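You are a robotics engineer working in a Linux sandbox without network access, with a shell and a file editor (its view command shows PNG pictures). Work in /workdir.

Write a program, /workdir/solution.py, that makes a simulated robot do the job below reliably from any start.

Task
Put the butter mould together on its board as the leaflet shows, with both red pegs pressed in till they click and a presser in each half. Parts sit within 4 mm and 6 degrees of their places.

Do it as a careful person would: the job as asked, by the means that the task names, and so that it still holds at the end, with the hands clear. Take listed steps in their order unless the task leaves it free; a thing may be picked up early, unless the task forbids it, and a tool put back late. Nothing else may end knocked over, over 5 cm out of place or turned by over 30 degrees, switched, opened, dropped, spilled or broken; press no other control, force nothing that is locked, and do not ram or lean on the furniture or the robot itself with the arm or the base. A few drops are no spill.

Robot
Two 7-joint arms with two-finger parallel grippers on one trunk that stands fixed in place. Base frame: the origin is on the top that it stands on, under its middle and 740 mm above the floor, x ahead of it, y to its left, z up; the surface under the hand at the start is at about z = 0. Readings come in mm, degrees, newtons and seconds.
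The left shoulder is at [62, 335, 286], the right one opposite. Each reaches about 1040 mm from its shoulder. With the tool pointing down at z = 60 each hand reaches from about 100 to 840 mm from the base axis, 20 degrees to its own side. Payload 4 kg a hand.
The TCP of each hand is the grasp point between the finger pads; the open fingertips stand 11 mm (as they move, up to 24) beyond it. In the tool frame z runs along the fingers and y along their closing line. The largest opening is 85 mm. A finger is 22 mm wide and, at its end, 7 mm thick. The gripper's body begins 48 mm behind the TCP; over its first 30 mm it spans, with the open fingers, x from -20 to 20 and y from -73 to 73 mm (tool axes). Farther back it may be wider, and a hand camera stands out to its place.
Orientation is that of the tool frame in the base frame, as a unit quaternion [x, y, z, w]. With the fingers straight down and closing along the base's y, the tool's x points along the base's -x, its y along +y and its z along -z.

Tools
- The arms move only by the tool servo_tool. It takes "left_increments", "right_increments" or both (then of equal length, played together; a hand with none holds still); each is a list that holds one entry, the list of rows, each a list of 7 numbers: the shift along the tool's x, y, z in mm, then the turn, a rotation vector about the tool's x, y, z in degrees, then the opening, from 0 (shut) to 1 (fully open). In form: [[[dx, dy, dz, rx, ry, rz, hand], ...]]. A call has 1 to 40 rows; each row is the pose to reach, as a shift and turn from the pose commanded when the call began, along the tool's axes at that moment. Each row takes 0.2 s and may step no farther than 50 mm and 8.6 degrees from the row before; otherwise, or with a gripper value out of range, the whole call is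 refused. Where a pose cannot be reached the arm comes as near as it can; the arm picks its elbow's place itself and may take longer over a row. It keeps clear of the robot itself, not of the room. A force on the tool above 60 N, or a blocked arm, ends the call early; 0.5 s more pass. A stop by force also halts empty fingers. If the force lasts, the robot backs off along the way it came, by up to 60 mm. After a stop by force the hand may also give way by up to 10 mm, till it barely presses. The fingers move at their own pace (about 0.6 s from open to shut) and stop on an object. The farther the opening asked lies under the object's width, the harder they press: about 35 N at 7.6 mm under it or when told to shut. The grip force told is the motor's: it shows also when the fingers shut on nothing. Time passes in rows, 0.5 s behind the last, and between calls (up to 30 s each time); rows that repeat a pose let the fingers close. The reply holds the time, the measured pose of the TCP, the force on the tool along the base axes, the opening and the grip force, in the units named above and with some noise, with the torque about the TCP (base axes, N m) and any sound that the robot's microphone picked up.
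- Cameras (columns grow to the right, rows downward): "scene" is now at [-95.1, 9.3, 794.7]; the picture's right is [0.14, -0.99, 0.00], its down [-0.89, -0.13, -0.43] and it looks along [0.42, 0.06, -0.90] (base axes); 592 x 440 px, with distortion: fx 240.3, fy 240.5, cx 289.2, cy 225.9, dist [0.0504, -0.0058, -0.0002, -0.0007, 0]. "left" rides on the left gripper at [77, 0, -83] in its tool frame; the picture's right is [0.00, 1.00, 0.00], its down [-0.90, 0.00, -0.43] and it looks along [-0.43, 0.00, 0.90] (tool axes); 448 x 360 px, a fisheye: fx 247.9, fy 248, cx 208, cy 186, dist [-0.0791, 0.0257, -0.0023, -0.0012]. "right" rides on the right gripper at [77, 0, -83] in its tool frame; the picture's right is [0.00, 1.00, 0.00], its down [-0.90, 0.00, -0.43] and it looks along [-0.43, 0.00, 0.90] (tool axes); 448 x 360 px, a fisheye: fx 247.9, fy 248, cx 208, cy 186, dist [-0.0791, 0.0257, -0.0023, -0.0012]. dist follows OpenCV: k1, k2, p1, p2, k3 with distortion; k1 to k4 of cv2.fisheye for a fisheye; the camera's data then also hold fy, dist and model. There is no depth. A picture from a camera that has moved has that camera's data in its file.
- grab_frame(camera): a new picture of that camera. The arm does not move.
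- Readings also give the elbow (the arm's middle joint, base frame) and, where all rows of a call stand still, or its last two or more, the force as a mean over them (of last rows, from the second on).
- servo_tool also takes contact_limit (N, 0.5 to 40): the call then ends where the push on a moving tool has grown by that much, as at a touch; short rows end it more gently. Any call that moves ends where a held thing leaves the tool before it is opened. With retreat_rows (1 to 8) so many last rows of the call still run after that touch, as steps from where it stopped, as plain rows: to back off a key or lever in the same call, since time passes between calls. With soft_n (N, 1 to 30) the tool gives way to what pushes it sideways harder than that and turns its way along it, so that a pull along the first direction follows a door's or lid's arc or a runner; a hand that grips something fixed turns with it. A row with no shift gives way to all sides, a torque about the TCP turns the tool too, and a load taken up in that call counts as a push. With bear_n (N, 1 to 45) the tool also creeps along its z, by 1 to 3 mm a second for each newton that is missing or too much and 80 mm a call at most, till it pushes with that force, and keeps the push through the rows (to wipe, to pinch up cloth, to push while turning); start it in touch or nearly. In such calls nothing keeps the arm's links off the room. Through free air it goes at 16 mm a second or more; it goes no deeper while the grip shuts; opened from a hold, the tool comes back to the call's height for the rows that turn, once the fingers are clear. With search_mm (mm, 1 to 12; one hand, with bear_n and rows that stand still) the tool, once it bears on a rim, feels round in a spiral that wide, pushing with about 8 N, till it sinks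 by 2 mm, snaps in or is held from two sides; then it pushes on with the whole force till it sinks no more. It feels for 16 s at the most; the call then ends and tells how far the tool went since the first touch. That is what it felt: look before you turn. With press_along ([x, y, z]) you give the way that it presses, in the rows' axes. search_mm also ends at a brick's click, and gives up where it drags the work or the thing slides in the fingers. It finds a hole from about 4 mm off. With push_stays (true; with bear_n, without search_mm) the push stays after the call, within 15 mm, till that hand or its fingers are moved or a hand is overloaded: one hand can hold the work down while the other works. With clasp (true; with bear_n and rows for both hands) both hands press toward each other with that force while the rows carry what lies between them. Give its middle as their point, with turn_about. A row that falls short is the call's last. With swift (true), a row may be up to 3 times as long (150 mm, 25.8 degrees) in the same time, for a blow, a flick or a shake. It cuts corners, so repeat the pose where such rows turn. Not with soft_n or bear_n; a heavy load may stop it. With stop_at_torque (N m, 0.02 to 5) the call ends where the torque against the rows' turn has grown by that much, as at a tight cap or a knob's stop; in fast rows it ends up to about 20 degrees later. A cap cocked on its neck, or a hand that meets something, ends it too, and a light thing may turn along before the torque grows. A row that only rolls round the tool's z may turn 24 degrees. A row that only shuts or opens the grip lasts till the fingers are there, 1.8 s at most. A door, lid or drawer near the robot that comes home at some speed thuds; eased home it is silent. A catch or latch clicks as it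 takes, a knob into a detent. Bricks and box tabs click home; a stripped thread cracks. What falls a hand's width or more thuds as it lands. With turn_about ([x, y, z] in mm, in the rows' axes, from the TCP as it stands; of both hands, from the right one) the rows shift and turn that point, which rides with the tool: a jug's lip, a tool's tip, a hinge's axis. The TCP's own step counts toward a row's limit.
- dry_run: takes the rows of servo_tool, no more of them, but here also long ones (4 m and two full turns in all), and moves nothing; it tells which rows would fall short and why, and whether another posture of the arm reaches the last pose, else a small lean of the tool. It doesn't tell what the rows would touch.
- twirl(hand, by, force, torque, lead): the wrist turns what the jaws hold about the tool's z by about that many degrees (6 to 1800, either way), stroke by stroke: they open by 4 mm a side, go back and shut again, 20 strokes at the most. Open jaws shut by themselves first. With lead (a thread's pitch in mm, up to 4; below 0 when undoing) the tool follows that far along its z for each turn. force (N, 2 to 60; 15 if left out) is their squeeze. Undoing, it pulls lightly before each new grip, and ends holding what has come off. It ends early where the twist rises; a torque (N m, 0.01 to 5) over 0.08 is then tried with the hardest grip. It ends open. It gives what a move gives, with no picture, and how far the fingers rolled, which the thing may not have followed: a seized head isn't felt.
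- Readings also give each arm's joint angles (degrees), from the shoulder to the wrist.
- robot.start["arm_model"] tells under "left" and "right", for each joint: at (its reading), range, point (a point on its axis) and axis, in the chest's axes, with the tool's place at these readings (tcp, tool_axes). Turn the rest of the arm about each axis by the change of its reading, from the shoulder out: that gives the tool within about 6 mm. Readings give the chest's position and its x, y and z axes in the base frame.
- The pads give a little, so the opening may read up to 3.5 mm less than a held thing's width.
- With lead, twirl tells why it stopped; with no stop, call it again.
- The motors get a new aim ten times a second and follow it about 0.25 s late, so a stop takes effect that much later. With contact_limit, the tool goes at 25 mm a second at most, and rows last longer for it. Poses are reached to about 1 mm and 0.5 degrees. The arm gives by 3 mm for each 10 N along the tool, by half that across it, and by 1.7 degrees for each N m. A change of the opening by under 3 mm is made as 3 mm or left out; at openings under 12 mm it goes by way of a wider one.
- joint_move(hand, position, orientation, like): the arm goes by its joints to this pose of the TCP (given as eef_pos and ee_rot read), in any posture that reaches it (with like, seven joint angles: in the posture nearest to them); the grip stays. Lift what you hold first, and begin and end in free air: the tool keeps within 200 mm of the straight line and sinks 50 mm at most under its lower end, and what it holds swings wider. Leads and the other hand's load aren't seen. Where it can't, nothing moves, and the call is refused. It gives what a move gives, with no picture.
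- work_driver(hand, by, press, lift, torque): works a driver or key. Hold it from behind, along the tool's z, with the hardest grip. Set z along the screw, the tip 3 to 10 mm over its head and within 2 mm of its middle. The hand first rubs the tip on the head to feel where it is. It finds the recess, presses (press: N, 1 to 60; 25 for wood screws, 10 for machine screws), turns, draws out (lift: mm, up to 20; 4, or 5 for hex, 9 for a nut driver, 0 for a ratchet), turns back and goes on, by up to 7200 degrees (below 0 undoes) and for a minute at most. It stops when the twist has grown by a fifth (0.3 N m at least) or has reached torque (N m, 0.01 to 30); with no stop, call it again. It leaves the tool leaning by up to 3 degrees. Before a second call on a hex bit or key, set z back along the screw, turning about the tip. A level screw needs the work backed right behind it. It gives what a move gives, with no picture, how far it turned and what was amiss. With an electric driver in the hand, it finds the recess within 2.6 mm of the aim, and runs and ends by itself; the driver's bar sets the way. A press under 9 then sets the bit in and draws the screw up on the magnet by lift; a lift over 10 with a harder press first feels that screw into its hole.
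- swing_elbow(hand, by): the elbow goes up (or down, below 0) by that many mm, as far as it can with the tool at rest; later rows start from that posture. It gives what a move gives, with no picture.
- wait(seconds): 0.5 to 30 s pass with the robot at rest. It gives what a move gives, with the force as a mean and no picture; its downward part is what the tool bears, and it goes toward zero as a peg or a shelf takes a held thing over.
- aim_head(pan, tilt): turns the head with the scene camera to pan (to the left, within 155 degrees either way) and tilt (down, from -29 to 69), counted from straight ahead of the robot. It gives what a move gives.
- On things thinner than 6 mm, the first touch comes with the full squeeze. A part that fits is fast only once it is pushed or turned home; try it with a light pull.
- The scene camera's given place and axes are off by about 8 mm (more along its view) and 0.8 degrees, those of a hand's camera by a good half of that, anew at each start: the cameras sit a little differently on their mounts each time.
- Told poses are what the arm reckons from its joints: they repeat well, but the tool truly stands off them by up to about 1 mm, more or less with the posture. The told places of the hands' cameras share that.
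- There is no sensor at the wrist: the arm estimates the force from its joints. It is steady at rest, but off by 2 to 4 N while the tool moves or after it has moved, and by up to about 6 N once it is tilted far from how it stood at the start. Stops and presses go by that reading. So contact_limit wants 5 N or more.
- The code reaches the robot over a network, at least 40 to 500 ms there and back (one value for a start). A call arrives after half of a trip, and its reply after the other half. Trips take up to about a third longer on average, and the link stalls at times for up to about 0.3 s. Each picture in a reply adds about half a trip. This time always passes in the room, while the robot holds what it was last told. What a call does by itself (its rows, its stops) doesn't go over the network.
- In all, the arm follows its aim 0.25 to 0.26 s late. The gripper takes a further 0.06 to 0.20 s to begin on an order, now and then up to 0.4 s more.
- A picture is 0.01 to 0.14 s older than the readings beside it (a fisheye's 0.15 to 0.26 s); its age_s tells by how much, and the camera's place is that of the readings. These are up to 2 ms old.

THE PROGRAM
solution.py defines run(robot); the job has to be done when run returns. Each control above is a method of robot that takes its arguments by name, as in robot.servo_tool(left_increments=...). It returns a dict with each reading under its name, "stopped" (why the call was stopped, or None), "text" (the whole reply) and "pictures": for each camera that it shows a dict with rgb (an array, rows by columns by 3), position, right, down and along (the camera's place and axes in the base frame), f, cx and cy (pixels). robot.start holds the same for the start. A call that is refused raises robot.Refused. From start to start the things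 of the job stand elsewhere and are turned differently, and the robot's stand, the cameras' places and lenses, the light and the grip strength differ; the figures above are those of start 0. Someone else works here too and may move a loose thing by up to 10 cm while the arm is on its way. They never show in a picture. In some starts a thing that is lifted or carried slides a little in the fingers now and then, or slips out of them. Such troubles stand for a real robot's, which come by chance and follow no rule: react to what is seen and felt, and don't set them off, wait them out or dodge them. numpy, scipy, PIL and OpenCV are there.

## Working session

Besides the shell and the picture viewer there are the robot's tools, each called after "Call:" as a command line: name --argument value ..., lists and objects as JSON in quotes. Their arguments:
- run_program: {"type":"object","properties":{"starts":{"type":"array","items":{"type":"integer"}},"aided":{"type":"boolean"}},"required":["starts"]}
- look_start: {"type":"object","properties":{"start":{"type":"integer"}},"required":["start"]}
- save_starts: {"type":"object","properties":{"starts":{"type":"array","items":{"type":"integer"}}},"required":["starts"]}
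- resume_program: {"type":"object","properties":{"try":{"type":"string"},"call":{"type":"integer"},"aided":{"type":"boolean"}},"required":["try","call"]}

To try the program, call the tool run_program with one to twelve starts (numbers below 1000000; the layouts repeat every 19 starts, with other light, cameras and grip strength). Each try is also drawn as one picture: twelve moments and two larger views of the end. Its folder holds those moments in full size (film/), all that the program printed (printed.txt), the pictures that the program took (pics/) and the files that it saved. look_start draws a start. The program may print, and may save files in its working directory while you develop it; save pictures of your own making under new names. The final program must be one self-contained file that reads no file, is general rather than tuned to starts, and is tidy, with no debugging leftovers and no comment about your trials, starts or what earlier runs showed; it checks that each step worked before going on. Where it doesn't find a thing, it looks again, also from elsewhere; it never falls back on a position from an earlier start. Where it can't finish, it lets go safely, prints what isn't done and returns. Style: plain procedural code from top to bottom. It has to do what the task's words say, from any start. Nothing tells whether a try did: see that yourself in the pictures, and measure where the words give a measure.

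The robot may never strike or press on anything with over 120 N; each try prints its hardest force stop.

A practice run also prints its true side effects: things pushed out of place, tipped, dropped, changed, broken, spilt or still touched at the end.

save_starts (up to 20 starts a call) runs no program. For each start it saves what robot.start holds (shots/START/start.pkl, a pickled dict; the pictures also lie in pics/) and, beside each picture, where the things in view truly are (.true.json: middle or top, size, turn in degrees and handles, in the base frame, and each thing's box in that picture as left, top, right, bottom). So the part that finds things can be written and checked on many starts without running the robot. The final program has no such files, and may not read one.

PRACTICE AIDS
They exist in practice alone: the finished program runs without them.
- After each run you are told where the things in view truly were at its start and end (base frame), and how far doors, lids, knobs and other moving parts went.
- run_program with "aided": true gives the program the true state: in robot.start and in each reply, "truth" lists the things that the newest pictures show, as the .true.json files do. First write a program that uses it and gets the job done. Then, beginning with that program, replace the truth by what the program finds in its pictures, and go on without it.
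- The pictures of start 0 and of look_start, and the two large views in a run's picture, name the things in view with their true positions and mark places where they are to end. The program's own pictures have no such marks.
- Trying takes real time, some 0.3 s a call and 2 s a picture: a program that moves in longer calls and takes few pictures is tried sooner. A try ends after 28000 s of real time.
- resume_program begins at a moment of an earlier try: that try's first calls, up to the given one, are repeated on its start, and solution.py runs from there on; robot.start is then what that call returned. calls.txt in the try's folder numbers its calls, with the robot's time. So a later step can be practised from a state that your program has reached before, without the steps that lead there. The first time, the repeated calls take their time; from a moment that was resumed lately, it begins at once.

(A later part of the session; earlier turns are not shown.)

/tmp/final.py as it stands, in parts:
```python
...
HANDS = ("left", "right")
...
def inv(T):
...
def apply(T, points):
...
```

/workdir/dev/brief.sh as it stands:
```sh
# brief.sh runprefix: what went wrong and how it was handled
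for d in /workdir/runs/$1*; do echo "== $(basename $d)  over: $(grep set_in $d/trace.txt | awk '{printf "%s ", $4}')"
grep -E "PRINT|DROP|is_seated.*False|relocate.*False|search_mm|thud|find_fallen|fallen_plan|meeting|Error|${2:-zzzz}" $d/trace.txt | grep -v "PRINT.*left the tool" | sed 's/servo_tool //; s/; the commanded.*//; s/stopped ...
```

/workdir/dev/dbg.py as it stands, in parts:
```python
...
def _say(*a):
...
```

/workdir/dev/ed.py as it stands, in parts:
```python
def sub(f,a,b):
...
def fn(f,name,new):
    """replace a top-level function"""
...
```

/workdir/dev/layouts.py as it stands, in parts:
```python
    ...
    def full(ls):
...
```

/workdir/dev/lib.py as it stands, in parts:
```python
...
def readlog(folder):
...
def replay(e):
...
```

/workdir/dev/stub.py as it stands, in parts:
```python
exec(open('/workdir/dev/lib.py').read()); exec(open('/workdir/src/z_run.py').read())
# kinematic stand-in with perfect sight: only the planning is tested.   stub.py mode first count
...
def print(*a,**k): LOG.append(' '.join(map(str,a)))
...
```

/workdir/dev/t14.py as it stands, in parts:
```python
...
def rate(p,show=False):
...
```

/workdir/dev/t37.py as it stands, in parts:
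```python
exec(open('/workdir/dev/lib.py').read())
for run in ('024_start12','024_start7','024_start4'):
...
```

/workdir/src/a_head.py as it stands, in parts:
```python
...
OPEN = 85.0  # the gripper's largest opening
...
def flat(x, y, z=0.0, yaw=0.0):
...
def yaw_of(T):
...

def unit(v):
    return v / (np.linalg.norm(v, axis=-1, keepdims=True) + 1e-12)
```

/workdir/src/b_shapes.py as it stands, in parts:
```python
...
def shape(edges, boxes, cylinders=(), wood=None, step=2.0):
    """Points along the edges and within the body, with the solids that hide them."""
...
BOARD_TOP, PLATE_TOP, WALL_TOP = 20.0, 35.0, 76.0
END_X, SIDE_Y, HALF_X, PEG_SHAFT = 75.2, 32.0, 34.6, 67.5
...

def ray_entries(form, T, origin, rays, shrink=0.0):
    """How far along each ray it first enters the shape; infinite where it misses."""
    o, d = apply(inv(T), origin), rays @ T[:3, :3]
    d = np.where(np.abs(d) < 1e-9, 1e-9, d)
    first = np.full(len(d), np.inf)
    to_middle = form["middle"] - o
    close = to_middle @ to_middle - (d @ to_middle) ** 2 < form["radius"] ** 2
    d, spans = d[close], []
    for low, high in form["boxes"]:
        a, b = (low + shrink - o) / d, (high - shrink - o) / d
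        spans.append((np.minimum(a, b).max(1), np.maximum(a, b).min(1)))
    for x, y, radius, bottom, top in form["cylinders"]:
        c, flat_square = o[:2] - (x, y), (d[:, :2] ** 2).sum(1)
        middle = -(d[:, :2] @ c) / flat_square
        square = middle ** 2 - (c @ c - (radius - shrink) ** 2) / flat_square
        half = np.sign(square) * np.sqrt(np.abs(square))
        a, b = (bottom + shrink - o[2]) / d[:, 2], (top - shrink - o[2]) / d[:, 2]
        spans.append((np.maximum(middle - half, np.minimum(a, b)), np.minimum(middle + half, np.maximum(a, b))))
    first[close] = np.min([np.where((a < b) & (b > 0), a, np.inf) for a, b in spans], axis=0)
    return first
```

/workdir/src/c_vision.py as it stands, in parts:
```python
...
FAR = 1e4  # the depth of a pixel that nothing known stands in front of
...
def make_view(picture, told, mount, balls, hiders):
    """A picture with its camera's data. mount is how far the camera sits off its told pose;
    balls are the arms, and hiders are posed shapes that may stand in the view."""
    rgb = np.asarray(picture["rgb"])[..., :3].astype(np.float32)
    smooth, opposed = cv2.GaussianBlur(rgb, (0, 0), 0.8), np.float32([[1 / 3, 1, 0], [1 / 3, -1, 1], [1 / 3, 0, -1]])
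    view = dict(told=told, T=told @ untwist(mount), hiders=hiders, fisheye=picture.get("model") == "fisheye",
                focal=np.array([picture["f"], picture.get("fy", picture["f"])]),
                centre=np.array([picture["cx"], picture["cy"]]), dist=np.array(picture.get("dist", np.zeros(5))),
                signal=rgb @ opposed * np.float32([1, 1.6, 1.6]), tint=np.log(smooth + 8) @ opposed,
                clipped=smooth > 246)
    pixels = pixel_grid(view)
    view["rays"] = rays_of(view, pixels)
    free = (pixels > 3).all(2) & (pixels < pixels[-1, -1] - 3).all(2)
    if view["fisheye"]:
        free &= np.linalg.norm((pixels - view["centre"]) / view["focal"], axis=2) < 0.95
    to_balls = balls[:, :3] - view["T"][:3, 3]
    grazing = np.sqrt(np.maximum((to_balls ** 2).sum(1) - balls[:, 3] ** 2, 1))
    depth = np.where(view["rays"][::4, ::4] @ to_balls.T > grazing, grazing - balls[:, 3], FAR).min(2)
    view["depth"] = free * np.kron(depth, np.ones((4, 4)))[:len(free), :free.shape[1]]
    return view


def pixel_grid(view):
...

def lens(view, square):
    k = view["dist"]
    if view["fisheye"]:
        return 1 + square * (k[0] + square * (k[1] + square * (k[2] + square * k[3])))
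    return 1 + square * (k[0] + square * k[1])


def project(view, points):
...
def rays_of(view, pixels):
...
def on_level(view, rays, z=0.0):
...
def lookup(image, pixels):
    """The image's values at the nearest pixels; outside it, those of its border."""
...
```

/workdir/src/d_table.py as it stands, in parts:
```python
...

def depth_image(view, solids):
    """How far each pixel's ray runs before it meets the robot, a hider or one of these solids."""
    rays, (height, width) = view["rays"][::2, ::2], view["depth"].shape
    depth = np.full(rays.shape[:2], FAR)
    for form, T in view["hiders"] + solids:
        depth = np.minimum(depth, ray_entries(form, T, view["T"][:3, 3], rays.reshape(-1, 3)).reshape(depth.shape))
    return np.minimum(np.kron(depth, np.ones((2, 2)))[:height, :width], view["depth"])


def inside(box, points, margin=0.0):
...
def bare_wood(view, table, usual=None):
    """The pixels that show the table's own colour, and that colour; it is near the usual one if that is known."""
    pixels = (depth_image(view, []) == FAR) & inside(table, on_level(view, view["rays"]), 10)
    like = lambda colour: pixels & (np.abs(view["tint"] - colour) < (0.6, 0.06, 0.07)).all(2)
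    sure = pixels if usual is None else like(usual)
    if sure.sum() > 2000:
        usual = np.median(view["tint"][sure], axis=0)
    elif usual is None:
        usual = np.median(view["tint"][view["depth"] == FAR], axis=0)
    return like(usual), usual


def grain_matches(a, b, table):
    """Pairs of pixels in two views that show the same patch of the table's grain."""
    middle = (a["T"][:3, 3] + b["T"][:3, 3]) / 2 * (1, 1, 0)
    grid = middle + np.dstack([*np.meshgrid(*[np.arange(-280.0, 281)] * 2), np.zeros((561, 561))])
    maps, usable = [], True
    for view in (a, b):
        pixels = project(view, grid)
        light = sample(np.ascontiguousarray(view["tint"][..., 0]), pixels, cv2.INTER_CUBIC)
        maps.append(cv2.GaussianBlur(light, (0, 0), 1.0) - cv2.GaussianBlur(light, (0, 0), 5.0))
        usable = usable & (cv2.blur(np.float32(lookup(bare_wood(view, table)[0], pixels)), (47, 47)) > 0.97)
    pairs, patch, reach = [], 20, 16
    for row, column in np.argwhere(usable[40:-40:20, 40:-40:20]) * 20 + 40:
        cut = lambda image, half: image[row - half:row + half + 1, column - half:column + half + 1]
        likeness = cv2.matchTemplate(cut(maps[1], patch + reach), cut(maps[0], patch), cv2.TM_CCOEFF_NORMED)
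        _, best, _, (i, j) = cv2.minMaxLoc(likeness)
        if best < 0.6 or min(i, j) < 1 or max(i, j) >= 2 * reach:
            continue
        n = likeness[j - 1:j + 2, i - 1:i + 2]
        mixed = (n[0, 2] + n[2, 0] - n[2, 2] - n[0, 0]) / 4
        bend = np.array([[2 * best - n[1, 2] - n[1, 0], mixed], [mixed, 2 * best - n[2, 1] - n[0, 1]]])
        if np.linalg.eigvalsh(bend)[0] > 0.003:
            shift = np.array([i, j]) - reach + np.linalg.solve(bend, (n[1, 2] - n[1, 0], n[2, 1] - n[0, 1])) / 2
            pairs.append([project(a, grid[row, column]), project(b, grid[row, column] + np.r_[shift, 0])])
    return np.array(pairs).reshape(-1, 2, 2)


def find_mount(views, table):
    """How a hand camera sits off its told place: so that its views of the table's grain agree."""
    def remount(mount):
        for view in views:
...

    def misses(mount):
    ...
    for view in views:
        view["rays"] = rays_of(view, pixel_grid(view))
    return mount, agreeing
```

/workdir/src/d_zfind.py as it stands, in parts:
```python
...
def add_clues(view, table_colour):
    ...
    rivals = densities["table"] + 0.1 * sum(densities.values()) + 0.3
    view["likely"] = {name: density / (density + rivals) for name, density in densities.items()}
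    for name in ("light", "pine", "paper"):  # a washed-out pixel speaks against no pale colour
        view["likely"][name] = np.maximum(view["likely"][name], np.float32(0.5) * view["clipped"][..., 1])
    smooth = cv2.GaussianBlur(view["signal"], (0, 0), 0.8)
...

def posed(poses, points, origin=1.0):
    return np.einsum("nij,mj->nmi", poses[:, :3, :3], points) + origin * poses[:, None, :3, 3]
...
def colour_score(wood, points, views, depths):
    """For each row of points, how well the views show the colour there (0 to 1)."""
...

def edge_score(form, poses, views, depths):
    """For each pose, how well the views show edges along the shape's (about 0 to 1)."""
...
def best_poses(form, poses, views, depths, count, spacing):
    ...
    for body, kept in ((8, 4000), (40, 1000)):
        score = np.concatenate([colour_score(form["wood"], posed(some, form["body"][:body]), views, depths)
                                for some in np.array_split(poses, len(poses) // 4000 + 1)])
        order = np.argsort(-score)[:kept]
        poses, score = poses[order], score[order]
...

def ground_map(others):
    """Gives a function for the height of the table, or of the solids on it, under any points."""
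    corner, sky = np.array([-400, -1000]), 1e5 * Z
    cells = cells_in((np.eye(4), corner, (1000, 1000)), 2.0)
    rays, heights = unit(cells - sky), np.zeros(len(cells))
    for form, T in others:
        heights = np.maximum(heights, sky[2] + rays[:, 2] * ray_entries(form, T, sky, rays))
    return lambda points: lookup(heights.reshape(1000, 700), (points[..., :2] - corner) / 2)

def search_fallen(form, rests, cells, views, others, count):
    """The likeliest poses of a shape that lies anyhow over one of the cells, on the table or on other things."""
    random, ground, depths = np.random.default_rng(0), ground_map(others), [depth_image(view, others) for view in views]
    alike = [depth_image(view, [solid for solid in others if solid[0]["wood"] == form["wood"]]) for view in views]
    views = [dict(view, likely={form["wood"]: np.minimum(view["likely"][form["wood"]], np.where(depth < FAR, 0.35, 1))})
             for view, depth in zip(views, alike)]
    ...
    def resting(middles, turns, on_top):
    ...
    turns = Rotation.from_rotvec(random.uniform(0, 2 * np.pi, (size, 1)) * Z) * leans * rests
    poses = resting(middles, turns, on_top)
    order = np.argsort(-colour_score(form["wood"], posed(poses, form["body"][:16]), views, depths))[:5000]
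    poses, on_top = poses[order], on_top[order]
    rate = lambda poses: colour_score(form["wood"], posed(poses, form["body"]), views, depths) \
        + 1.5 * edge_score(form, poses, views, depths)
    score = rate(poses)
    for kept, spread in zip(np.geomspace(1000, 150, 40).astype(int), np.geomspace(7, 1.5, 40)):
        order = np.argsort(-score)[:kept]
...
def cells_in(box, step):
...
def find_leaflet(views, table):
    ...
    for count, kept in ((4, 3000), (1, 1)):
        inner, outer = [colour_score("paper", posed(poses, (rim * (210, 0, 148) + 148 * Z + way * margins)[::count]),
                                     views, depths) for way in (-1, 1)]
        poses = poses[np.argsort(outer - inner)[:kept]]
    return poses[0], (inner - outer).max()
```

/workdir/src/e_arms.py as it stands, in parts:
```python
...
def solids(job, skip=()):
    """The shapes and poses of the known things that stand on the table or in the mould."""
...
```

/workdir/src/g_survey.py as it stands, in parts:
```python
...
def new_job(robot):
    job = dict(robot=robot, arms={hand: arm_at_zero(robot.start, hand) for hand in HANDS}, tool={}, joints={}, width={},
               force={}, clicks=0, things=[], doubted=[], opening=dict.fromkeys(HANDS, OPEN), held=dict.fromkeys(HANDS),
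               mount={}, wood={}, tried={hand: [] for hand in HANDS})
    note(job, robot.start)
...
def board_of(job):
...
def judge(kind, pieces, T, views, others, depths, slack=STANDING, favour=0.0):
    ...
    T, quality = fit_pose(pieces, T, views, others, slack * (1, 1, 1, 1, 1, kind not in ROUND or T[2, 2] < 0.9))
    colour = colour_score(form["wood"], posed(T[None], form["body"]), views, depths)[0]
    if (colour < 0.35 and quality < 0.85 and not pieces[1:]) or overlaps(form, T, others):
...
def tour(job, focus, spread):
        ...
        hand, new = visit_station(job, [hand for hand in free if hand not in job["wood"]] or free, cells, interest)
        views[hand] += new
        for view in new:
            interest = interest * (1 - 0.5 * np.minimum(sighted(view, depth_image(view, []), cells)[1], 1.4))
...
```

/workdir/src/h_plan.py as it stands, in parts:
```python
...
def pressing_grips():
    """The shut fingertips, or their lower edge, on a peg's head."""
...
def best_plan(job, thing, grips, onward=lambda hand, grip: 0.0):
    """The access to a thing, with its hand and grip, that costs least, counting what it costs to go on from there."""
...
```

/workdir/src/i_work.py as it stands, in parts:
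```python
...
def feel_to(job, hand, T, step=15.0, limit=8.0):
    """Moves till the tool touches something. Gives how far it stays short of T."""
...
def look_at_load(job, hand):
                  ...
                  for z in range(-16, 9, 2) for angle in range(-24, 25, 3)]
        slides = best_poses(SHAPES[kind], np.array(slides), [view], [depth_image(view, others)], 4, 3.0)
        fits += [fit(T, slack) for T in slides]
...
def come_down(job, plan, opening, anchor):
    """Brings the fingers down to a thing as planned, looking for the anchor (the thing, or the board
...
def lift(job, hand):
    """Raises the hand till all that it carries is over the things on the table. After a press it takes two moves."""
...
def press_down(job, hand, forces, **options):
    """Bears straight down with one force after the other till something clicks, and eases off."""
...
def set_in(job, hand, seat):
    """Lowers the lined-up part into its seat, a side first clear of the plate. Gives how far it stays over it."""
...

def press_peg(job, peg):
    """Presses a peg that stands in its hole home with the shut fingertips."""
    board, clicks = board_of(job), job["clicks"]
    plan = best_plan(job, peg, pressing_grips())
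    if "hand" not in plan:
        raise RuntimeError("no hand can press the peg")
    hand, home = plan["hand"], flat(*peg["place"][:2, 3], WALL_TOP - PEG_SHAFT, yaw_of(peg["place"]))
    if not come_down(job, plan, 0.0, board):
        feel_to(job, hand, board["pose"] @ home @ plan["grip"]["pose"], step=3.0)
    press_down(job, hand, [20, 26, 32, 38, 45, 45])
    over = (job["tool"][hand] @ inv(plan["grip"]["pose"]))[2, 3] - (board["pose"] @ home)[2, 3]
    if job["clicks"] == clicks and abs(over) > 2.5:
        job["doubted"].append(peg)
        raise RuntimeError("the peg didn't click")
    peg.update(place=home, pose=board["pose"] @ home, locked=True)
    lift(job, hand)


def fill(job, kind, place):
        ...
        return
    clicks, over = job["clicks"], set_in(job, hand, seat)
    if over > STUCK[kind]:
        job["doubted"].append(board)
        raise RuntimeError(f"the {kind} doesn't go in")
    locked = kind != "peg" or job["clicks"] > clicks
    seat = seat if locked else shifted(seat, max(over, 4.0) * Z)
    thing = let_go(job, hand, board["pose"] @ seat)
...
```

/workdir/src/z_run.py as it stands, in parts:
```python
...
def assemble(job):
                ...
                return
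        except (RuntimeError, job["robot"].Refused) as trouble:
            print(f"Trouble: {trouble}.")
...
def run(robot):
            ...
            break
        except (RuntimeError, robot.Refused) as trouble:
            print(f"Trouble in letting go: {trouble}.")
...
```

```bash
cd /workdir; sh dev/brief.sh 028
```

```text
== 028_start100  over: -0.2 0.0 -0.2 -0.4 0.1 -0.1 -1.9 0.7 0.0 0.4 
[44] PRINT Trouble: the plate has been moved.
[331] PRINT The mould is together.
== 028_start101  over: 0.2 -0.0 -1.0 0.2 0.8 0.5 1.5 0.3 0.8 1.2 
[322] PRINT The mould is together.
== 028_start102  over: -0.2 1.0 0.7 0.4 0.4 -0.0 -3.6 -3.7 1.4 0.5 
[118] find_fallen side True [0.85, 0.83, 0.83, 0.83]  [ 320.7 -304.2   37.    -0.    -0.     1. ]  (12.1s)
[179] find_fallen end True [0.82, 0.81, 0.8, 0.8]  [307.6 187.1  27.6   0.    0.    1. ]  (9.9s)
[312] right {} STOP: slip r26 pos [339.4 -61.3 233.2] F [ 1.9 -0.9 -0.3] w 0.0 ['heard: thud']
[329] find_fallen peg True [0.88, 0.88, 0.87, 0.87]  [369.7 -15.9   6.8   0.1   1.    0.1]  (7.7s)
[329] fallen_plan peg left tilt 0 cost 99 w8 at [ 2.2 21.  26.3] (33.1s)
[344] meeting [410.3  37.3 142.8   3.9  48.5] left at [ 1.7 21.  23.9] z [-0.  -0.6 -0.8] right at [ 0.   0.  94.6] z [ 0.   0.8 -0.7] (0.0s)
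[381] is_seated peg False q[0.33, 0.46] [ 0.9 -0.5 -0.1 -0.3  0.1 -0. ] (0.0s)
[381] PRINT Trouble: the peg isn't seen in its seat.
[401] find_fallen peg True [0.85, 0.84, 0.84, 0.84]  [202.2  72.7  69.    0.   -0.    1. ] seated (7.9s)
[488] PRINT The mould is together.
== 028_start103  over: 
== 028_start104  over: 0.1 -0.2 -0.3 -0.1 0.8 0.0 -1.3 1.5 0.8 0.6 
[174] right {} STOP: slip r5; pos [375.3  -1.1 178. ] F [-0.2  2.1 -2.4] w 0.0 ['heard: thud']
[198] find_fallen divider True [0.92, 0.89, 0.88, 0.88]  [462.8 -17.8  11.   -0.1   1.   -0. ]  (11.5s)
[198] fallen_plan divider right tilt 2 cost 98 w41 at [-47.2  17.6  20.5] (2.3s)
[209] meeting [300.1  -8.5 164.7 161.2  47.6] right at [-47.7  17.4  21.1] z [ 0.1  0.7 -0.7] left at [ 2.9 -0.  43.1] z [-0.1 -0.7 -0.7] (0.0s)
[253] left {} STOP: slip r18; pos [301.9 117.5 240.5] F [ 0.6 -0.6  0.2] w 0.0 ['heard: thud']
[277] find_fallen peg True [0.88, 0.88, 0.88, 0.88]  [330.6 -17.8   8.8   0.4   0.9   0.1]  (7.3s)
[310] fallen_plan peg right tilt 0 cost 96 w8 at [ 8.2 17.8 26.7] (18.7s)
[321] meeting [ 336.8  -35.1  139.4 -157.    43.1] right at [ 7.6 17.7 26.3] z [ 0.   0.7 -0.7] left at [-2.5 -1.5 96.5] z [-0.  -0.8 -0.6] (0.1s)
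[358] PRINT Trouble: the presser has been moved.
[388] find_fallen presser True [0.83, 0.83, 0.83, 0.83]  [ 263.4 -293.    34.1    0.    -0.     1. ]  (9.3s)
[434] right {} STOP: slip r19 pos [384.9  74.8 227.3] F [ 2.7  3.2 -2.1] w 0.0 ['heard: thud']
[453] find_fallen presser True [0.86, 0.86, 0.85, 0.85]  [407.3  24.8  34.3   0.   -0.    1. ]  (8.3s)
[491] PRINT The mould is together.
== 028_start105  over: 0.3 1.1 0.7 0.2 0.3 -1.1 -2.5 -0.0 0.7 1.0 
[101] find_fallen side True [0.85, 0.83, 0.83, 0.83]  [305.4 -88.3  35.5   0.   -0.    1. ]  (12.0s)
[362] PRINT The mould is together.
== 028_start106  over: 0.4 0.3 -0.3 0.8 0.5 0.8 1.9 6.9 0.6 0.5 
[51] left {} STOP: slip r17; pos [281.5 249.1 157.6] F [-1.2 -2.   1. ] w 40.1 ['heard: thud']
[68] is_seated plate False q[0.95, 0.9, 0.93, 0.95, 0.45, 0.95] [ 0.9 -2.3  5.3  5.6 -1.5 -2.4] (0.2s)
[68] find_fallen plate True []  [278.3 253.5  32.5   0.    0.1   1. ]  (11.4s)
[266] right {} STOP: slip r13 pos [252.5  54.4 251.2] F [-0.5 -1.7  1. ] w 0.0 ['heard: thud']
[285] find_fallen peg True [0.89, 0.89, 0.89, 0.89]  [193.2  69.5   9.4   0.5   0.8  -0.1]  (10.5s)
[285] fallen_plan peg left tilt 0 cost 100 w8 at [11.8 18.8  8.9] (17.6s)
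[296] meeting [330.   34.1 148.6  21.5  51. ] left at [11.4 18.1 10.5] z [-0.  -0.6 -0.8] right at [ 0.   0.  94.6] z [-0.   0.8 -0.6] (0.0s)
[388] right {} STOP: slip r9; pos [ 373.6 -146.   222.8] F [-1.4 -1.4  1.2] w 0.0 ['heard: thud']
[410] find_fallen presser True [0.92, 0.92, 0.9, 0.9]  [386.4 -70.8  20.1  -0.9  -0.   -0.3]  (10.0s)
[410] fallen_plan presser left tilt 1 cost 70 w50 at [-24.3   0.    4.2] (7.7s)
[421] meeting [410.2  24.6 159.3 -91.   56.6] left at [-24.1  -0.5   4. ] z [ 0.  -0.8 -0.6] right at [ 0.   0.  70.8] z [ 0.   0.8 -0.6] (0.1s)
[470] PRINT The mould is together.
== 028_start107  over: 0.2 0.4 -0.3 0.1 0.8 0.5 2.3 -0.1 0.7 0.9 
[153] find_fallen end True [0.87, 0.83, 0.81, 0.81]  [368.4 360.   27.7  -0.    0.    1. ]  (9.7s)
[185] find_fallen end True [0.86, 0.83, 0.83, 0.83]  [422.9 261.5  28.4  -0.   -0.    1. ]  (9.1s)
[213] find_fallen end True [0.85, 0.85, 0.82, 0.82]  [420.5 261.9  28.7  -0.    0.    1. ]  (9.7s)
[411] left {} STOP: slip r7;  pos [ 109.1 -187.5  203.8] F [0.6 0.9 0.3] w 0.0 ['heard: thud']
[430] find_fallen presser True [0.93, 0.84, 0.84, 0.84]  [ 119.3 -177.6   34.6   -0.    -0.     1. ]  (8.4s)
[472] PRINT The mould is together.
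== 028_start108  over: 0.1 6.2 -0.8 -0.3 0.8 0.9 0.5 2.4 3.3 1.2 0.5 
[99] PRINT Trouble: the side doesn't go in.
[376] PRINT The mould is together.
== 028_start109  over: 0.4 -0.5 -0.6 -0.2 -0.3 1.0 -3.7 -5.6 0.7 -0.6 
[329] PRINT The mould is together.
== 028_start110  over: -0.3 0.9 -0.0 0.6 0.1 -0.4 -1.2 -2.8 0.2 0.5 
[342] PRINT The mould is together.
== 028_start111  over: 0.7 1.0 1.1 0.2 0.3 -0.5 4.5 -1.2 1.5 0.3 
[248] PRINT Trouble: the peg didn't click.
[270] find_fallen peg True [0.93, 0.93, 0.93, 0.92]  [142.7 204.1  52.4  -0.   -0.    1. ] seated (7.8s)
[405] PRINT The mould is together.
```

```bash
cd /workdir; ls runs/028_start103; cat runs/028_start103/printed.txt; tail -12 runs/028_start103/trace.txt | cut -c1-200; tail -4 runs/028_start103/calls.txt | cut -c1-200; free -m
```

```text
calls.txt
film
film.png
log.pkl
pics
printed.txt
solution.py
trace.txt
[8] pic 1 right tour/visit_station/look
[11] pic 2 right tour/visit_station/look
[14] pic 3 right tour/visit_station/look
[17] pic 4 right tour/visit_station/look
[20] pic 5 right tour/visit_station/look
[20] find_mount (array([ 3.6,  3.9, -5.3, -0.7, -0.1, -0.1]), np.int64(1391)) (29.2s)
[23] pic 6 left tour/visit_station/look
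[26] pic 7 left tour/visit_station/look
[29] pic 8 left tour/visit_station/look
[32] pic 9 left tour/visit_station/look
[35] pic 10 left tour/visit_station/look
[38] pic 11 left tour/visit_station/look
35 69.6 s grab_frame
36 70.1 s dry_run
37 74.2 s servo_tool
38 74.5 s grab_frame
               total        used        free      shared  buff/cache   available
Mem:            3984         355        3613          13         242        3629
Swap:              0           0           0
```

```bash
cd /workdir; grep -h find_mount runs/028*/trace.txt | sed 's/.*int64//' | tr '\n' ' '; echo; cat > dev/t40.py <<'EOF'
exec(open('/workdir/dev/lib.py').read())
import resource
L=readlog('/workdir/runs/028_start103')
for hand in HANDS:
    es=[e for e in L if e['camera']==hand]
    t=time.time(); views=[]
    for e in es:
        job,v=replay(e); views.append(v)
    t1=time.time(); r=find_mount(views,job['table'])
    print(hand,len(views),r,round(t1-t,1),round(time.time()-t1,1),resource.getrusage(0).ru_maxrss//1024,'MB')
EOF
timeout 300 python3 dev/t40.py; dmesg 2>/dev/null | tail -5; ls -la --time-style=full-iso runs/028_start10[2-5] | grep -E "trace|log.pkl|film.png|:$"
```

```text
(1203)) (45.1s) (1424)) (311.1s) (1190)) (34.5s) (1506)) (302.6s) (915)) (50.0s) (1230)) (74.5s) (1391)) (29.2s) (1287)) (48.5s) (1541)) (304.7s) (789)) (27.4s) (871)) (29.5s) (1016)) (10.4s) (2164)) (50.6s) (1250)) (13.7s) (1454)) (35.0s) (1155)) (44.3s) (1599)) (76.0s) (1241)) (40.3s) (1010)) (307.5s) (1547)) (37.3s) (2084)) (302.9s) (1461)) (35.6s) (1597)) (313.2s) 
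left 6 (array([ 6.87,  0.84,  4.64,  0.42, -0.5 , -0.03]), np.int64(1618)) 1.1 8.3 284 MB
right 6 (array([ 3.61,  3.92, -5.31, -0.66, -0.08, -0.08]), np.int64(1391)) 1.0 8.0 285 MB
runs/028_start102:
-rw-r--r--  1 agent agent  1619406 1970-01-01 00:00:00.000000000 +0000 film.png
-rw-r--r--  1 agent agent 56298155 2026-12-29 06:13:18.962924449 +0000 log.pkl
-rw-r--r--  1 agent agent    24358 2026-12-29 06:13:21.410924552 +0000 trace.txt
runs/028_start103:
-rw-r--r--  1 agent agent 1571733 1970-01-01 00:00:00.000000000 +0000 film.png
-rw-r--r--  1 agent agent 5885372 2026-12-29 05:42:47.622847206 +0000 log.pkl
-rw-r--r--  1 agent agent     572 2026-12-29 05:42:47.622847206 +0000 trace.txt
runs/028_start104:
-rw-r--r--  1 agent agent  1681858 1970-01-01 00:00:00.000000000 +0000 film.png
-rw-r--r--  1 agent agent 59772961 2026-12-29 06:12:44.374922990 +0000 log.pkl
-rw-r--r--  1 agent agent    25926 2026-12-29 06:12:46.926314126 +0000 trace.txt
runs/028_start105:
-rw-r--r--  1 agent agent  1644747 1970-01-01 00:00:00.000000000 +0000 film.png
-rw-r--r--  1 agent agent 45922662 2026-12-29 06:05:21.410904306 +0000 log.pkl
-rw-r--r--  1 agent agent    20648 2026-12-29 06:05:26.053768000 +0000 trace.txt
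```

```bash
cd /workdir; cat > /tmp/e4.py <<'EOF'
exec(open('/workdir/dev/ed.py').read())
A,B,C,D,F,E,M,G,H,I='src/a_head.py src/b_shapes.py src/c_vision.py src/d_table.py src/d_zfind.py src/e_arms.py src/f_motion.py src/g_survey.py src/h_plan.py src/i_work.py'.split()
sub(C,'''view["rays"] = rays_of(view, pixels)''','''view["rays"] = np.float32(rays_of(view, pixels))''')
sub(C,'''view["depth"] = free * np.kron(depth, np.ones((4, 4)))[:len(free), :free.shape[1]]''','''view["depth"] = np.float32(free * np.kron(depth, np.ones((4, 4)))[:len(free), :free.shape[1]])''')
sub(D,'''view["rays"] = rays_of(view, pixel_grid(view))''','''view["rays"] = np.float32(rays_of(view, pixel_grid(view)))''')
sub(D,'''    return np.minimum(np.kron(depth, np.ones((2, 2)))[:height, :width], view["depth"])''','''    return np.minimum(np.float32(depth).repeat(2, 0).repeat(2, 1)[:height, :width], view["depth"])''')
sub(F,'''{name: density / (density + rivals) for name''','''{name: np.float16(density / (density + rivals)) for name''')
sub(F,'''np.float32(0.5) * view["clipped"]''','''np.float16(0.5) * view["clipped"]''')
sub(F,'''def posed(poses''','''def in_batches(function, *arrays):
    """Applies a function to long arrays a piece at a time, which spares memory."""
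    return np.concatenate([function(*[array[k:k + 4000] for array in arrays]) for k in range(0, len(arrays[0]), 4000)])


def posed(poses''')
sub(F,'''def edge_score(''','''def colour_at(wood, poses, points, views, depths):
    return in_batches(lambda some: colour_score(wood, posed(some, points), views, depths), poses)


def edge_score(''')
sub(F,'''        score = np.concatenate([colour_score(form["wood"], posed(some, form["body"][:body]), views, depths)
                                for some in np.array_split(poses, len(poses) // 4000 + 1)])
''','''        score = colour_at(form["wood"], poses, form["body"][:body], views, depths)
''')
sub(F,'''    corner, sky = np.array([-400, -1000]), 1e5 * Z
    cells = cells_in((np.eye(4), corner, (1000, 1000)), 2.0)
    rays, heights = unit(cells - sky), np.zeros(len(cells))
    for form, T in others:
        heights = np.maximum(heights, sky[2] + rays[:, 2] * ray_entries(form, T, sky, rays))
    return''','''    def heights_at(cells):
        rays = unit(cells - sky)
        return np.max([0 * rays[:, 2]] + [sky[2] + rays[:, 2] * ray_entries(*solid, sky, rays) for solid in others], 0)

    corner, sky = np.array([-400, -1000]), 1e5 * Z
    heights = in_batches(heights_at, cells_in((np.eye(4), corner, (1000, 1000)), 2.0))
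    return''')
sub(F,'''    poses = resting(middles, turns, on_top)
    order = np.argsort(-colour_score(form["wood"], posed(poses, form["body"][:16]), views, depths))[:5000]
''','''    poses = in_batches(resting, middles, turns, on_top)
    order = np.argsort(-colour_at(form["wood"], poses, form["body"][:16], views, depths))[:5000]
''')
sub(F,'''    rate = lambda poses: colour_score(form["wood"], posed(poses, form["body"]), views, depths) \\
''','''    rate = lambda poses: colour_at(form["wood"], poses, form["body"], views, depths) \\
''')
sub(F,'''        inner, outer = [colour_score("paper", posed(poses, (rim * (210, 0, 148) + 148 * Z + way * margins)[::count]),
                                     views, depths) for way in (-1, 1)]
''','''        rings = [(rim * (210, 0, 148) + 148 * Z + way * margins)[::count] for way in (-1, 1)]
        inner, outer = [colour_at("paper", poses, ring, views, depths) for ring in rings]
''')
sub(G,'''colour_score(form["wood"], posed(T[None], form["body"]), views, depths)[0]''','''colour_at(form["wood"], T[None], form["body"], views, depths)[0]''')
sub(G,'''        views[hand] += new
''','''        views[hand] = (views[hand] + new)[-6 if hand in job["wood"] else -12:]
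''')
EOF
python3 /tmp/e4.py; awk 'length>120 {print FILENAME":"FNR": "$0}' src/*.py; python3 dev/t41.py
```

```text
base 95
job now 1 peak 1 rss 103 t 0.6
room now 1 peak 102 rss 191 t 6.3
views now 123 peak 182 rss 263 t 9.1
{'signal': ('float32', 1890), 'tint': ('float32', 1890), 'clipped': ('bool', 472), 'rays': ('float32', 1890), 'depth': ('float32', 630), 'edges': ('float32', 1260), 'table': ('float16', 315), 'pine': ('float16', 315), 'light': ('float16', 315), 'dark': ('float16', 315), 'brown': ('float16', 315), 'red': ('float16', 315), 'glaze': ('float16', 315), 'paper': ('float16', 315)}
mount now 123 peak 202 rss 273 t 29.6
{'right': array([ 6.74,  3.24,  3.51,  0.16,  0.29, -0.17]), 'left': array([ 0.99,  6.94, -4.69, -0.43,  0.46, -0.05])}
missing now 124 peak 201 rss 285 t 69.7
[('end', [197.2, 489.2]), ('plate', [435.1, 301.1]), ('board', [267.4, 283.0]), ('crock', [630.9, -317.4]), ('end', [425.8, 511.9]), ('peg', [236.9, -177.3]), ('side', [409.5, -97.6]), ('side', [455.3, -121.8]), ('block', [212.8, -169.6]), ('peg', [189.8, -160.8]), ('divider', [363.5, -73.3]), ('presser', [441.1, -449.4]), ('presser', [274.9, -285.1])]
True [ 441.07 -449.41    0.72]
fallen now 124 peak 271 rss 294 t 106.2
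plan now 124 peak 126 rss 294 t 155.5
```

```bash
cd /workdir; cat > /tmp/e5.py <<'EOF'
exec(open('/workdir/dev/ed.py').read())
A,B,C,D,F,E,M,G,H,I='src/a_head.py src/b_shapes.py src/c_vision.py src/d_table.py src/d_zfind.py src/e_arms.py src/f_motion.py src/g_survey.py src/h_plan.py src/i_work.py'.split()
sub(C,'''view["rays"] = np.float32(rays_of(view, pixels))''','''view["rays"] = rays_of(view, pixels[::2, ::2])''')
sub(C,'''view["rays"][::4, ::4] @''','''view["rays"][::2, ::2] @''')
sub(C,'''view["depth"] = np.float32(free * np.kron(depth, np.ones((4, 4)))[:len(free), :free.shape[1]])''','''view["depth"] = free * enlarged(view, np.float32(depth), 4)''')
sub(C,'''def lens(''','''def enlarged(view, image, factor):
    """A coarse image at the full size of the view."""
    return image.repeat(factor, 0).repeat(factor, 1)[:view["tint"].shape[0], :view["tint"].shape[1]]


def lens(''')
sub(D,'''view["rays"] = np.float32(rays_of(view, pixel_grid(view)))''','''view["rays"] = rays_of(view, pixel_grid(view)[::2, ::2])''')
fn(D,'depth_image','''
def depth_image(view, solids):
    """How far each pixel's ray runs before it meets the robot, a hider or one of these solids."""
    rays, depth = view["rays"].reshape(-1, 3), np.full(view["rays"].shape[:2], FAR)
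    for form, T in view["hiders"] + solids:
        depth = np.minimum(depth, ray_entries(form, T, view["T"][:3, 3], rays).reshape(depth.shape))
    return np.minimum(enlarged(view, np.float32(depth), 2), view["depth"])
''')
sub(D,'''& inside(table, on_level(view, view["rays"]), 10)''','''& enlarged(view, inside(table, on_level(view, view["rays"]), 10), 2)''')
sub(D,'''        pixels = project(view, grid)
''','''        pixels = in_batches(lambda points: project(view, points), grid.reshape(-1, 3)).reshape(561, 561, 2)
''')
s=open('/workdir/'+F).read(); i=s.index('def in_batches'); j=s.index('def posed(')
piece=s[i:j]; open('/workdir/'+F,'w').write(s[:i]+s[j:])
sub(A,'''def unit(v):
    return v / (np.linalg.norm(v, axis=-1, keepdims=True) + 1e-12)
''','''def unit(v):
    return v / (np.linalg.norm(v, axis=-1, keepdims=True) + 1e-12)


'''+piece.rstrip('\n').replace('4000','2000')+'\n')
sub(F,'''np.where(depth < FAR, 0.35, 1))})''','''np.where(depth < FAR, 0.35, 1))})''')
EOF
python3 /tmp/e5.py; grep -n '"rays"' src/*.py | cut -c1-140;  awk 'length>120 {print FILENAME":"FNR": "$0}' src/*.py; python3 dev/t41.py
```

```text
src/c_vision.py:24:    view["rays"] = rays_of(view, pixels[::2, ::2])
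src/c_vision.py:30:    depth = np.where(view["rays"][::2, ::2] @ to_balls.T > grazing, grazing - balls[:, 3], FAR).min(2)
src/d_table.py:7:    rays, depth = view["rays"].reshape(-1, 3), np.full(view["rays"].shape[:2], FAR)
src/d_table.py:21:    pixels = (depth_image(view, []) == FAR) & enlarged(view, inside(table, on_level(view, view["rays"]), 10), 2)
src/d_table.py:74:        view["rays"] = rays_of(view, pixel_grid(view)[::2, ::2])
base 95
job now 1 peak 1 rss 103 t 0.7
room now 1 peak 98 rss 177 t 6.3
views now 112 peak 170 rss 253 t 8.8
{'signal': ('float32', 1890), 'tint': ('float32', 1890), 'clipped': ('bool', 472), 'rays': ('float64', 945), 'depth': ('float32', 630), 'edges': ('float32', 1260), 'table': ('float16', 315), 'pine': ('float16', 315), 'light': ('float16', 315), 'dark': ('float16', 315), 'brown': ('float16', 315), 'red': ('float16', 315), 'glaze': ('float16', 315), 'paper': ('float16', 315)}
mount now 112 peak 190 rss 274 t 29.4
{'right': array([ 6.74,  3.24,  3.51,  0.16,  0.29, -0.17]), 'left': array([ 0.99,  6.95, -4.69, -0.43,  0.46, -0.05])}
missing now 112 peak 189 rss 276 t 69.8
[('end', [197.2, 489.2]), ('plate', [435.1, 301.1]), ('crock', [630.9, -317.4]), ('board', [267.4, 283.0]), ('end', [425.8, 511.9]), ('peg', [236.9, -177.3]), ('side', [409.5, -97.6]), ('side', [455.3, -121.8]), ('peg', [189.8, -160.8]), ('block', [212.8, -169.6]), ('divider', [363.5, -73.3]), ('presser', [441.1, -449.4]), ('presser', [274.9, -285.1])]
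True [ 441.06 -449.42    0.7 ]
fallen now 113 peak 260 rss 272 t 104.1
plan now 113 peak 114 rss 272 t 146.1
```

```bash
cd /workdir; cat > /tmp/e6.py <<'EOF'
exec(open('/workdir/dev/ed.py').read())
B='src/b_shapes.py'
s=open('/workdir/'+B).read(); i=s.index('def ray_entries(')
open('/workdir/'+B,'w').write(s[:i]+'''def ray_spans(form, o, d, shrink):
    """Where rays from o along d, in the shape's frame, enter and leave each of its solids."""
    for low, high in form["boxes"]:
        a, b = (low + shrink - o) / d, (high - shrink - o) / d
        yield np.minimum(a, b).max(1), np.maximum(a, b).min(1)
    for x, y, radius, bottom, top in form["cylinders"]:
        c, flat_square = o[:2] - (x, y), (d[:, :2] ** 2).sum(1)
        middle = -(d[:, :2] @ c) / flat_square
        square = middle ** 2 - (c @ c - (radius - shrink) ** 2) / flat_square
        half = np.sign(square) * np.sqrt(np.abs(square))
        a, b = (bottom + shrink - o[2]) / d[:, 2], (top - shrink - o[2]) / d[:, 2]
        yield np.maximum(middle - half, np.minimum(a, b)), np.minimum(middle + half, np.maximum(a, b))


def ray_entries(form, T, origin, rays, shrink=0.0):
    """How far along each ray it first enters the shape; infinite where it misses."""
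    o, d = apply(inv(T), origin), rays @ T[:3, :3]
    d = np.where(np.abs(d) < 1e-9, 1e-9, d)
    to_middle, first = form["middle"] - o, np.full(len(d), np.inf)
    close = np.flatnonzero(to_middle @ to_middle - (d @ to_middle) ** 2 < form["radius"] ** 2)
    for a, b in ray_spans(form, o, d[close], shrink) if len(close) else []:
        first[close] = np.minimum(first[close], np.where((a < b) & (b > 0), a, np.inf))
    return first
''')
sub('src/d_zfind.py','np.where(depth < FAR, 0.35, 1))})','np.where(depth < FAR, 0.35, 1))})')
EOF
python3 /tmp/e6.py; python3 dev/t41.py | cut -c1-400
```

```text
base 95
job now 1 peak 1 rss 103 t 0.7
room now 1 peak 59 rss 178 t 6.0
views now 112 peak 131 rss 253 t 8.4
{'signal': ('float32', 1890), 'tint': ('float32', 1890), 'clipped': ('bool', 472), 'rays': ('float64', 945), 'depth': ('float32', 630), 'edges': ('float32', 1260), 'table': ('float16', 315), 'pine': ('float16', 315), 'light': ('float16', 315), 'dark': ('float16', 315), 'brown': ('float16', 315), 'red': ('float16', 315), 'glaze': ('float16', 315), 'paper': ('float16', 315)}
mount now 112 peak 138 rss 270 t 25.6
{'right': array([ 6.74,  3.24,  3.51,  0.16,  0.29, -0.17]), 'left': array([ 0.99,  6.95, -4.69, -0.43,  0.46, -0.05])}
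missing now 112 peak 153 rss 282 t 54.0
[('end', [197.2, 489.2]), ('plate', [435.1, 301.1]), ('crock', [630.9, -317.4]), ('board', [267.4, 283.0]), ('end', [425.8, 511.9]), ('peg', [236.9, -177.3]), ('side', [409.5, -97.6]), ('side', [455.3, -121.8]), ('peg', [189.8, -160.8]), ('block', [212.8, -169.6]), ('divider', [363.5, -73.3]), ('presser', [441.1, -449.4]), ('presser', [274.9, -285.1])]
True [ 441.06 -449.42    0.7 ]
fallen now 113 peak 260 rss 284 t 78.0
plan now 113 peak 114 rss 284 t 122.8
```

```bash
cd /workdir; f() { grep -E "servo_tool|press_down|set_in|is_seated|PRINT|look_at_load" runs/028_start$1/trace.txt | awk -F'[][]' -v a=$2 -v b=$3 '$2>=a && $2<=b' | sed 's/the force on the tool chan[a-z]*//; s/servo_tool//' | cut -c1-165; }; echo 108; f 108 84 100; echo 111; f 111 222 250; echo 100; grep -B14 -E "set_in over (0.7|-1.9)" runs/028_start100/trace.txt | grep -E "bear|set_in" | cut -c1-150; grep -A4 "set_in over 0.7" runs/028_start100/trace.txt | grep is_seated
```

```text
108
[86] pic 22 right outer/look_at_load/look
[86] look_at_load w12.0 [ 18.8   0.8 -50.   -0.2  -0.   -0.1] q[0.84, 0.84, 0.84] (1.6s)
[88] pic 23 right outer/look_at_load/look
[88] look_at_load w12.0 [ 18.8   0.7 -50.1  -0.3  -0.   -0.1] q[0.83, 0.83, 0.83] (1.4s)
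[90] pic 24 right outer/look_at_load/look
[90] look_at_load w12.0 [ 18.9   0.7 -50.   -0.3  -0.   -0.1] q[0.83, 0.83, 0.83] (1.4s)
[91]  right {'contact_limit': 7.0} STOP: stopped in row 10 (right hand):  pos [254.1 -21.2  76.4] F [-1.4 -0.1 -1.2] w 12.0 []
[92]  right {'bear_n': 13} STOP:  pos [254.5 -20.9  76.2] F [-2.3 -3.8 15. ] w 12.0 []
[93] press_down eased: z 76.1 F [-0.8 -0.4  3.9] (7.1s)
[95]  right {'bear_n': 13} STOP:  pos [254.7 -23.7  75.9] F [-2.1  4.8  9. ] w 12.0 []
[96] press_down eased: z 75.9 F [0.3 5.5 3.7] (8.1s)
[97]  right {'contact_limit': 10.0} STOP: stopped in row 6 (right hand):  pos [254.6 -21.6  76. ] F [-0.2  0.8  0.4] w 12.0 []
[98]  right {'bear_n': 13} STOP:  pos [254.8 -21.5  75.9] F [-2.1 -3.7 13.1] w 12.0 []
[99] press_down eased: z 75.9 F [-2.3 -0.6  7.7] (7.5s)
[99] set_in over 6.2 (34.8s)
[99] PRINT Trouble: the side doesn't go in.
111
[222]  right {'bear_n': 20} STOP:  pos [142.7 205.6 133.3] F [-1.9 -3.4 19.1] w 17.6 []
[223]  right {'bear_n': 25} STOP:  pos [142.5 205.8 130.5] F [-1.5 -5.3 24.9] w 17.6 []
[224]  right {'bear_n': 25} STOP:  pos [142.4 204.7 124.1] F [-1.  -3.6 24.8] w 17.6 []
[225]  right {'bear_n': 30} STOP:  pos [142.4 204.2 108.7] F [-2.2 -6.  29. ] w 17.2 []
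[226] press_down eased: z 108.7 F [-1.8 -1.8 17.9] (31.5s)
[226] set_in over 4.5 (48.2s)
[230] is_seated peg True q[0.64, 0.81] [-0.2 -0.4  1.7  0.3 -0.3 -0. ] (0.1s)
[242]  right {'bear_n': 20} STOP:  pos [141.7 204.9 126.9] F [-2.1 -4.7 20.2] w 0.0 []
[243]  right {'bear_n': 26} STOP:  pos [141.7 205.1 126.8] F [-2.5 -6.7 25.5] w 0.0 []
[244]  right {'bear_n': 32} STOP:  pos [141.6 205.1 126.7] F [-2.6 -7.5 31.6] w 0.0 []
[245]  right {'bear_n': 38} STOP:  pos [141.5 205.3 126.7] F [-2.7 -9.6 38.4] w 0.0 []
[246]  right {'bear_n': 45} STOP:  pos [141.5 205.6 126.5] F [ -3.  -11.9  45. ] w 0.0 []
[247]  right {'bear_n': 45} STOP:  pos [141.4 205.8 126.5] F [ -3.1 -12.3  45.4] w 0.0 []
[248] press_down eased: z 124.0 F [-1.6 -1.5 18.2] (44.7s)
[248] PRINT Trouble: the peg didn't click.
[249]  right {} STOP:  pos [142.3 203.5 139.7] F [-1.2  1.  -0.6] w 0.0 ['heard: snap']
100
[222] servo_tool right {'bear_n': 13} STOP:  pos [ 310.5 -115.   133.9] F [-1.8 -0.3 11.8] w 18.0 []
[224] servo_tool right {'bear_n': 20} STOP:  pos [ 310.4 -115.6  117.9] F [-1.7 -1.7 12. ] w 18.0 []
[225] servo_tool right {'bear_n': 25} STOP:  pos [ 309.5 -115.5  100.2] F [-4.  -4.5 24.9] w 17.2 []
[226] servo_tool right {'bear_n': 25} STOP:  pos [ 309.5 -115.5  100.2] F [-4.  -4.4 24.8] w 17.2 []
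[227] servo_tool right {'bear_n': 30} STOP:  pos [ 309.5 -115.5  100.2] F [-4.8 -5.2 30. ] w 17.2 ['heard: snap']
[228] set_in over -1.9 (50.9s)
[255] servo_tool right {'bear_n': 13} STOP:  pos [194.3 -18.6 123.1] F [-1.6 -1.   9.3] w 18.0 []
[257] servo_tool right {'bear_n': 20} STOP:  pos [194.5 -18.9 103.2] F [-1.1 -2.9 15.1] w 17.6 ['heard: snap']
[258] set_in over 0.7 (26.9s)
[261] is_seated peg True q[0.92, 0.93] [ 0.4 -0.3  1.3  0.1  0.4  0. ] (0.0s)
```

```bash
cd /workdir; cat > /tmp/e7.py <<'EOF'
exec(open('/workdir/dev/ed.py').read())
A,B,C,D,F,E,M,G,H,I='src/a_head.py src/b_shapes.py src/c_vision.py src/d_table.py src/d_zfind.py src/e_arms.py src/f_motion.py src/g_survey.py src/h_plan.py src/i_work.py'.split()
fn(F,'ground_map','''
def ground_map(others, low, high):
    """Gives a function for the height of the table, or of the solids on it, under points between two corners."""
    def heights_at(cells):
        rays = unit(cells - sky)
        return np.max([0 * rays[:, 2]] + [sky[2] + rays[:, 2] * ray_entries(*solid, sky, rays) for solid in others], 0)

    sky, low, high = 1e5 * Z, np.floor(low[:2]), np.ceil(high[:2])
    heights = in_batches(heights_at, cells_in((np.eye(4), low, high), 2.0))
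    heights = heights.reshape(-1, len(np.arange(low[0], high[0], 2.0)))
    return lambda points: lookup(heights, (points[..., :2] - low) / 2)
''')
sub(F,'''    random, ground, depths = np.random.default_rng(0), ground_map(others), [depth_image(view, others) for view in views]
''','''    random, ground = np.random.default_rng(0), ground_map(others, cells.min(0) - 130, cells.max(0) + 130)
    depths = [depth_image(view, others) for view in views]
''')
fn(I,'press_peg','''
def press_peg(job, peg):
    """Presses a peg that stands in its hole home with the shut fingertips. It counts as home if it has clicked
    since it was set in, or else if it is seen fully down after several hard presses."""
    board, plan = board_of(job), best_plan(job, peg, pressing_grips())
    if "hand" not in plan:
        raise RuntimeError("no hand can press the peg")
    hand, home = plan["hand"], flat(*peg["place"][:2, 3], WALL_TOP - PEG_SHAFT, yaw_of(peg["place"]))
    if not come_down(job, plan, 0.0, board):
        feel_to(job, hand, board["pose"] @ home @ plan["grip"]["pose"], step=3.0)
    press_down(job, hand, [20, 26, 32, 38, 45, 45])
    lift(job, hand)
    job["presses"] += 1
    if not job["clicks"] and (job["presses"] < 4 or peg["place"][2, 3] > home[2, 3] + 2.5):
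        job["doubted"].append(peg)
        raise RuntimeError("the peg didn't click")
    peg.update(place=home, pose=board["pose"] @ home, locked=True)
''')
sub(I,'''    clicks, over = job["clicks"], set_in(job, hand, seat)
''','''    job.update(clicks=0, presses=0)
    over = set_in(job, hand, seat)
''')
sub(I,'''job["clicks"] > clicks
''','''job["clicks"] > 0
''')
sub(G,'''force={}, clicks=0, things=[], doubted=[], opening=dict.fromkeys(HANDS, OPEN), held=dict.fromkeys(HANDS),
               mount={}''','''force={}, clicks=0, presses=0, things=[], doubted=[], opening=dict.fromkeys(HANDS, OPEN),
               held=dict.fromkeys(HANDS), mount={}''')
EOF
python3 /tmp/e7.py; awk 'length>120 {print FILENAME":"FNR": "$0}' src/*.py; python3 dev/t41.py | tail -3| cut -c1-400; grep -h "heard" runs/02[0-8]*/trace.txt | grep -o "heard.*" | sort | uniq -c; grep -n "cells_near" src/*.py | cut -c1-160
```

```text
True [ 441.06 -449.42    0.7 ]
fallen now 113 peak 255 rss 273 t 83.4
plan now 113 peak 114 rss 273 t 128.7
     58 heard: snap']
     16 heard: thud']
src/g_survey.py:287:def cells_near(job, point, radius):
src/g_survey.py:301:            if not find_fallen(job, thing["kind"], views, cells_near(job, thing["pose"][:3, 3], 150), 0.05):
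src/g_survey.py:313:        cells = cells_near(job, point, 250 * (count + 1))
```

```bash
cd /workdir; cat > /tmp/e8.py <<'EOF'
exec(open('/workdir/dev/ed.py').read())
A,B,C,D,F,E,M,G,H,I='src/a_head.py src/b_shapes.py src/c_vision.py src/d_table.py src/d_zfind.py src/e_arms.py src/f_motion.py src/g_survey.py src/h_plan.py src/i_work.py'.split()
sub(F,'''    score = rate(poses)
''','''    score = in_batches(rate, poses)
''')
sub(A,'array[k:k + 2000] for array in arrays]) for k in range(0, len(arrays[0]), 2000)','array[k:k + 1500] for array in arrays]) for k in range(0, len(arrays[0]), 1500)')
fn(G,'cells_near','''
def cells_near(job, point, radius):
    cells = cells_in(job["table"], 5.0)
    distances = np.linalg.norm((cells - point)[:, :2], axis=1)
    return cells[distances < distances.min() + radius]
''')
sub('src/z_run.py','except (RuntimeError, job["robot"].Refused) as trouble:','except (RuntimeError, ValueError, job["robot"].Refused) as trouble:')
sub('src/z_run.py','except (RuntimeError, robot.Refused) as trouble:','except (RuntimeError, ValueError, robot.Refused) as trouble:')
EOF
python3 /tmp/e8.py; awk 'length>120 {print FILENAME":"FNR": "$0}' src/*.py; python3 dev/t41.py | tail -3| cut -c1-400
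cat >> dev/dbg.py <<'EOF'
_run = run
def run(robot):
    import resource
    try: return _run(robot)
    finally: _say("MEM", resource.getrusage(0).ru_maxrss // 1024, "cpu", round(time.process_time()))
EOF
sh dev/build.sh; rm -rf runs/00[1-5]_* runs/01[0-5]_*
```

```text
True [ 441.06 -449.42    0.7 ]
fallen now 113 peak 185 rss 282 t 79.9
plan now 113 peak 114 rss 282 t 124.1
2077 solution.py
```

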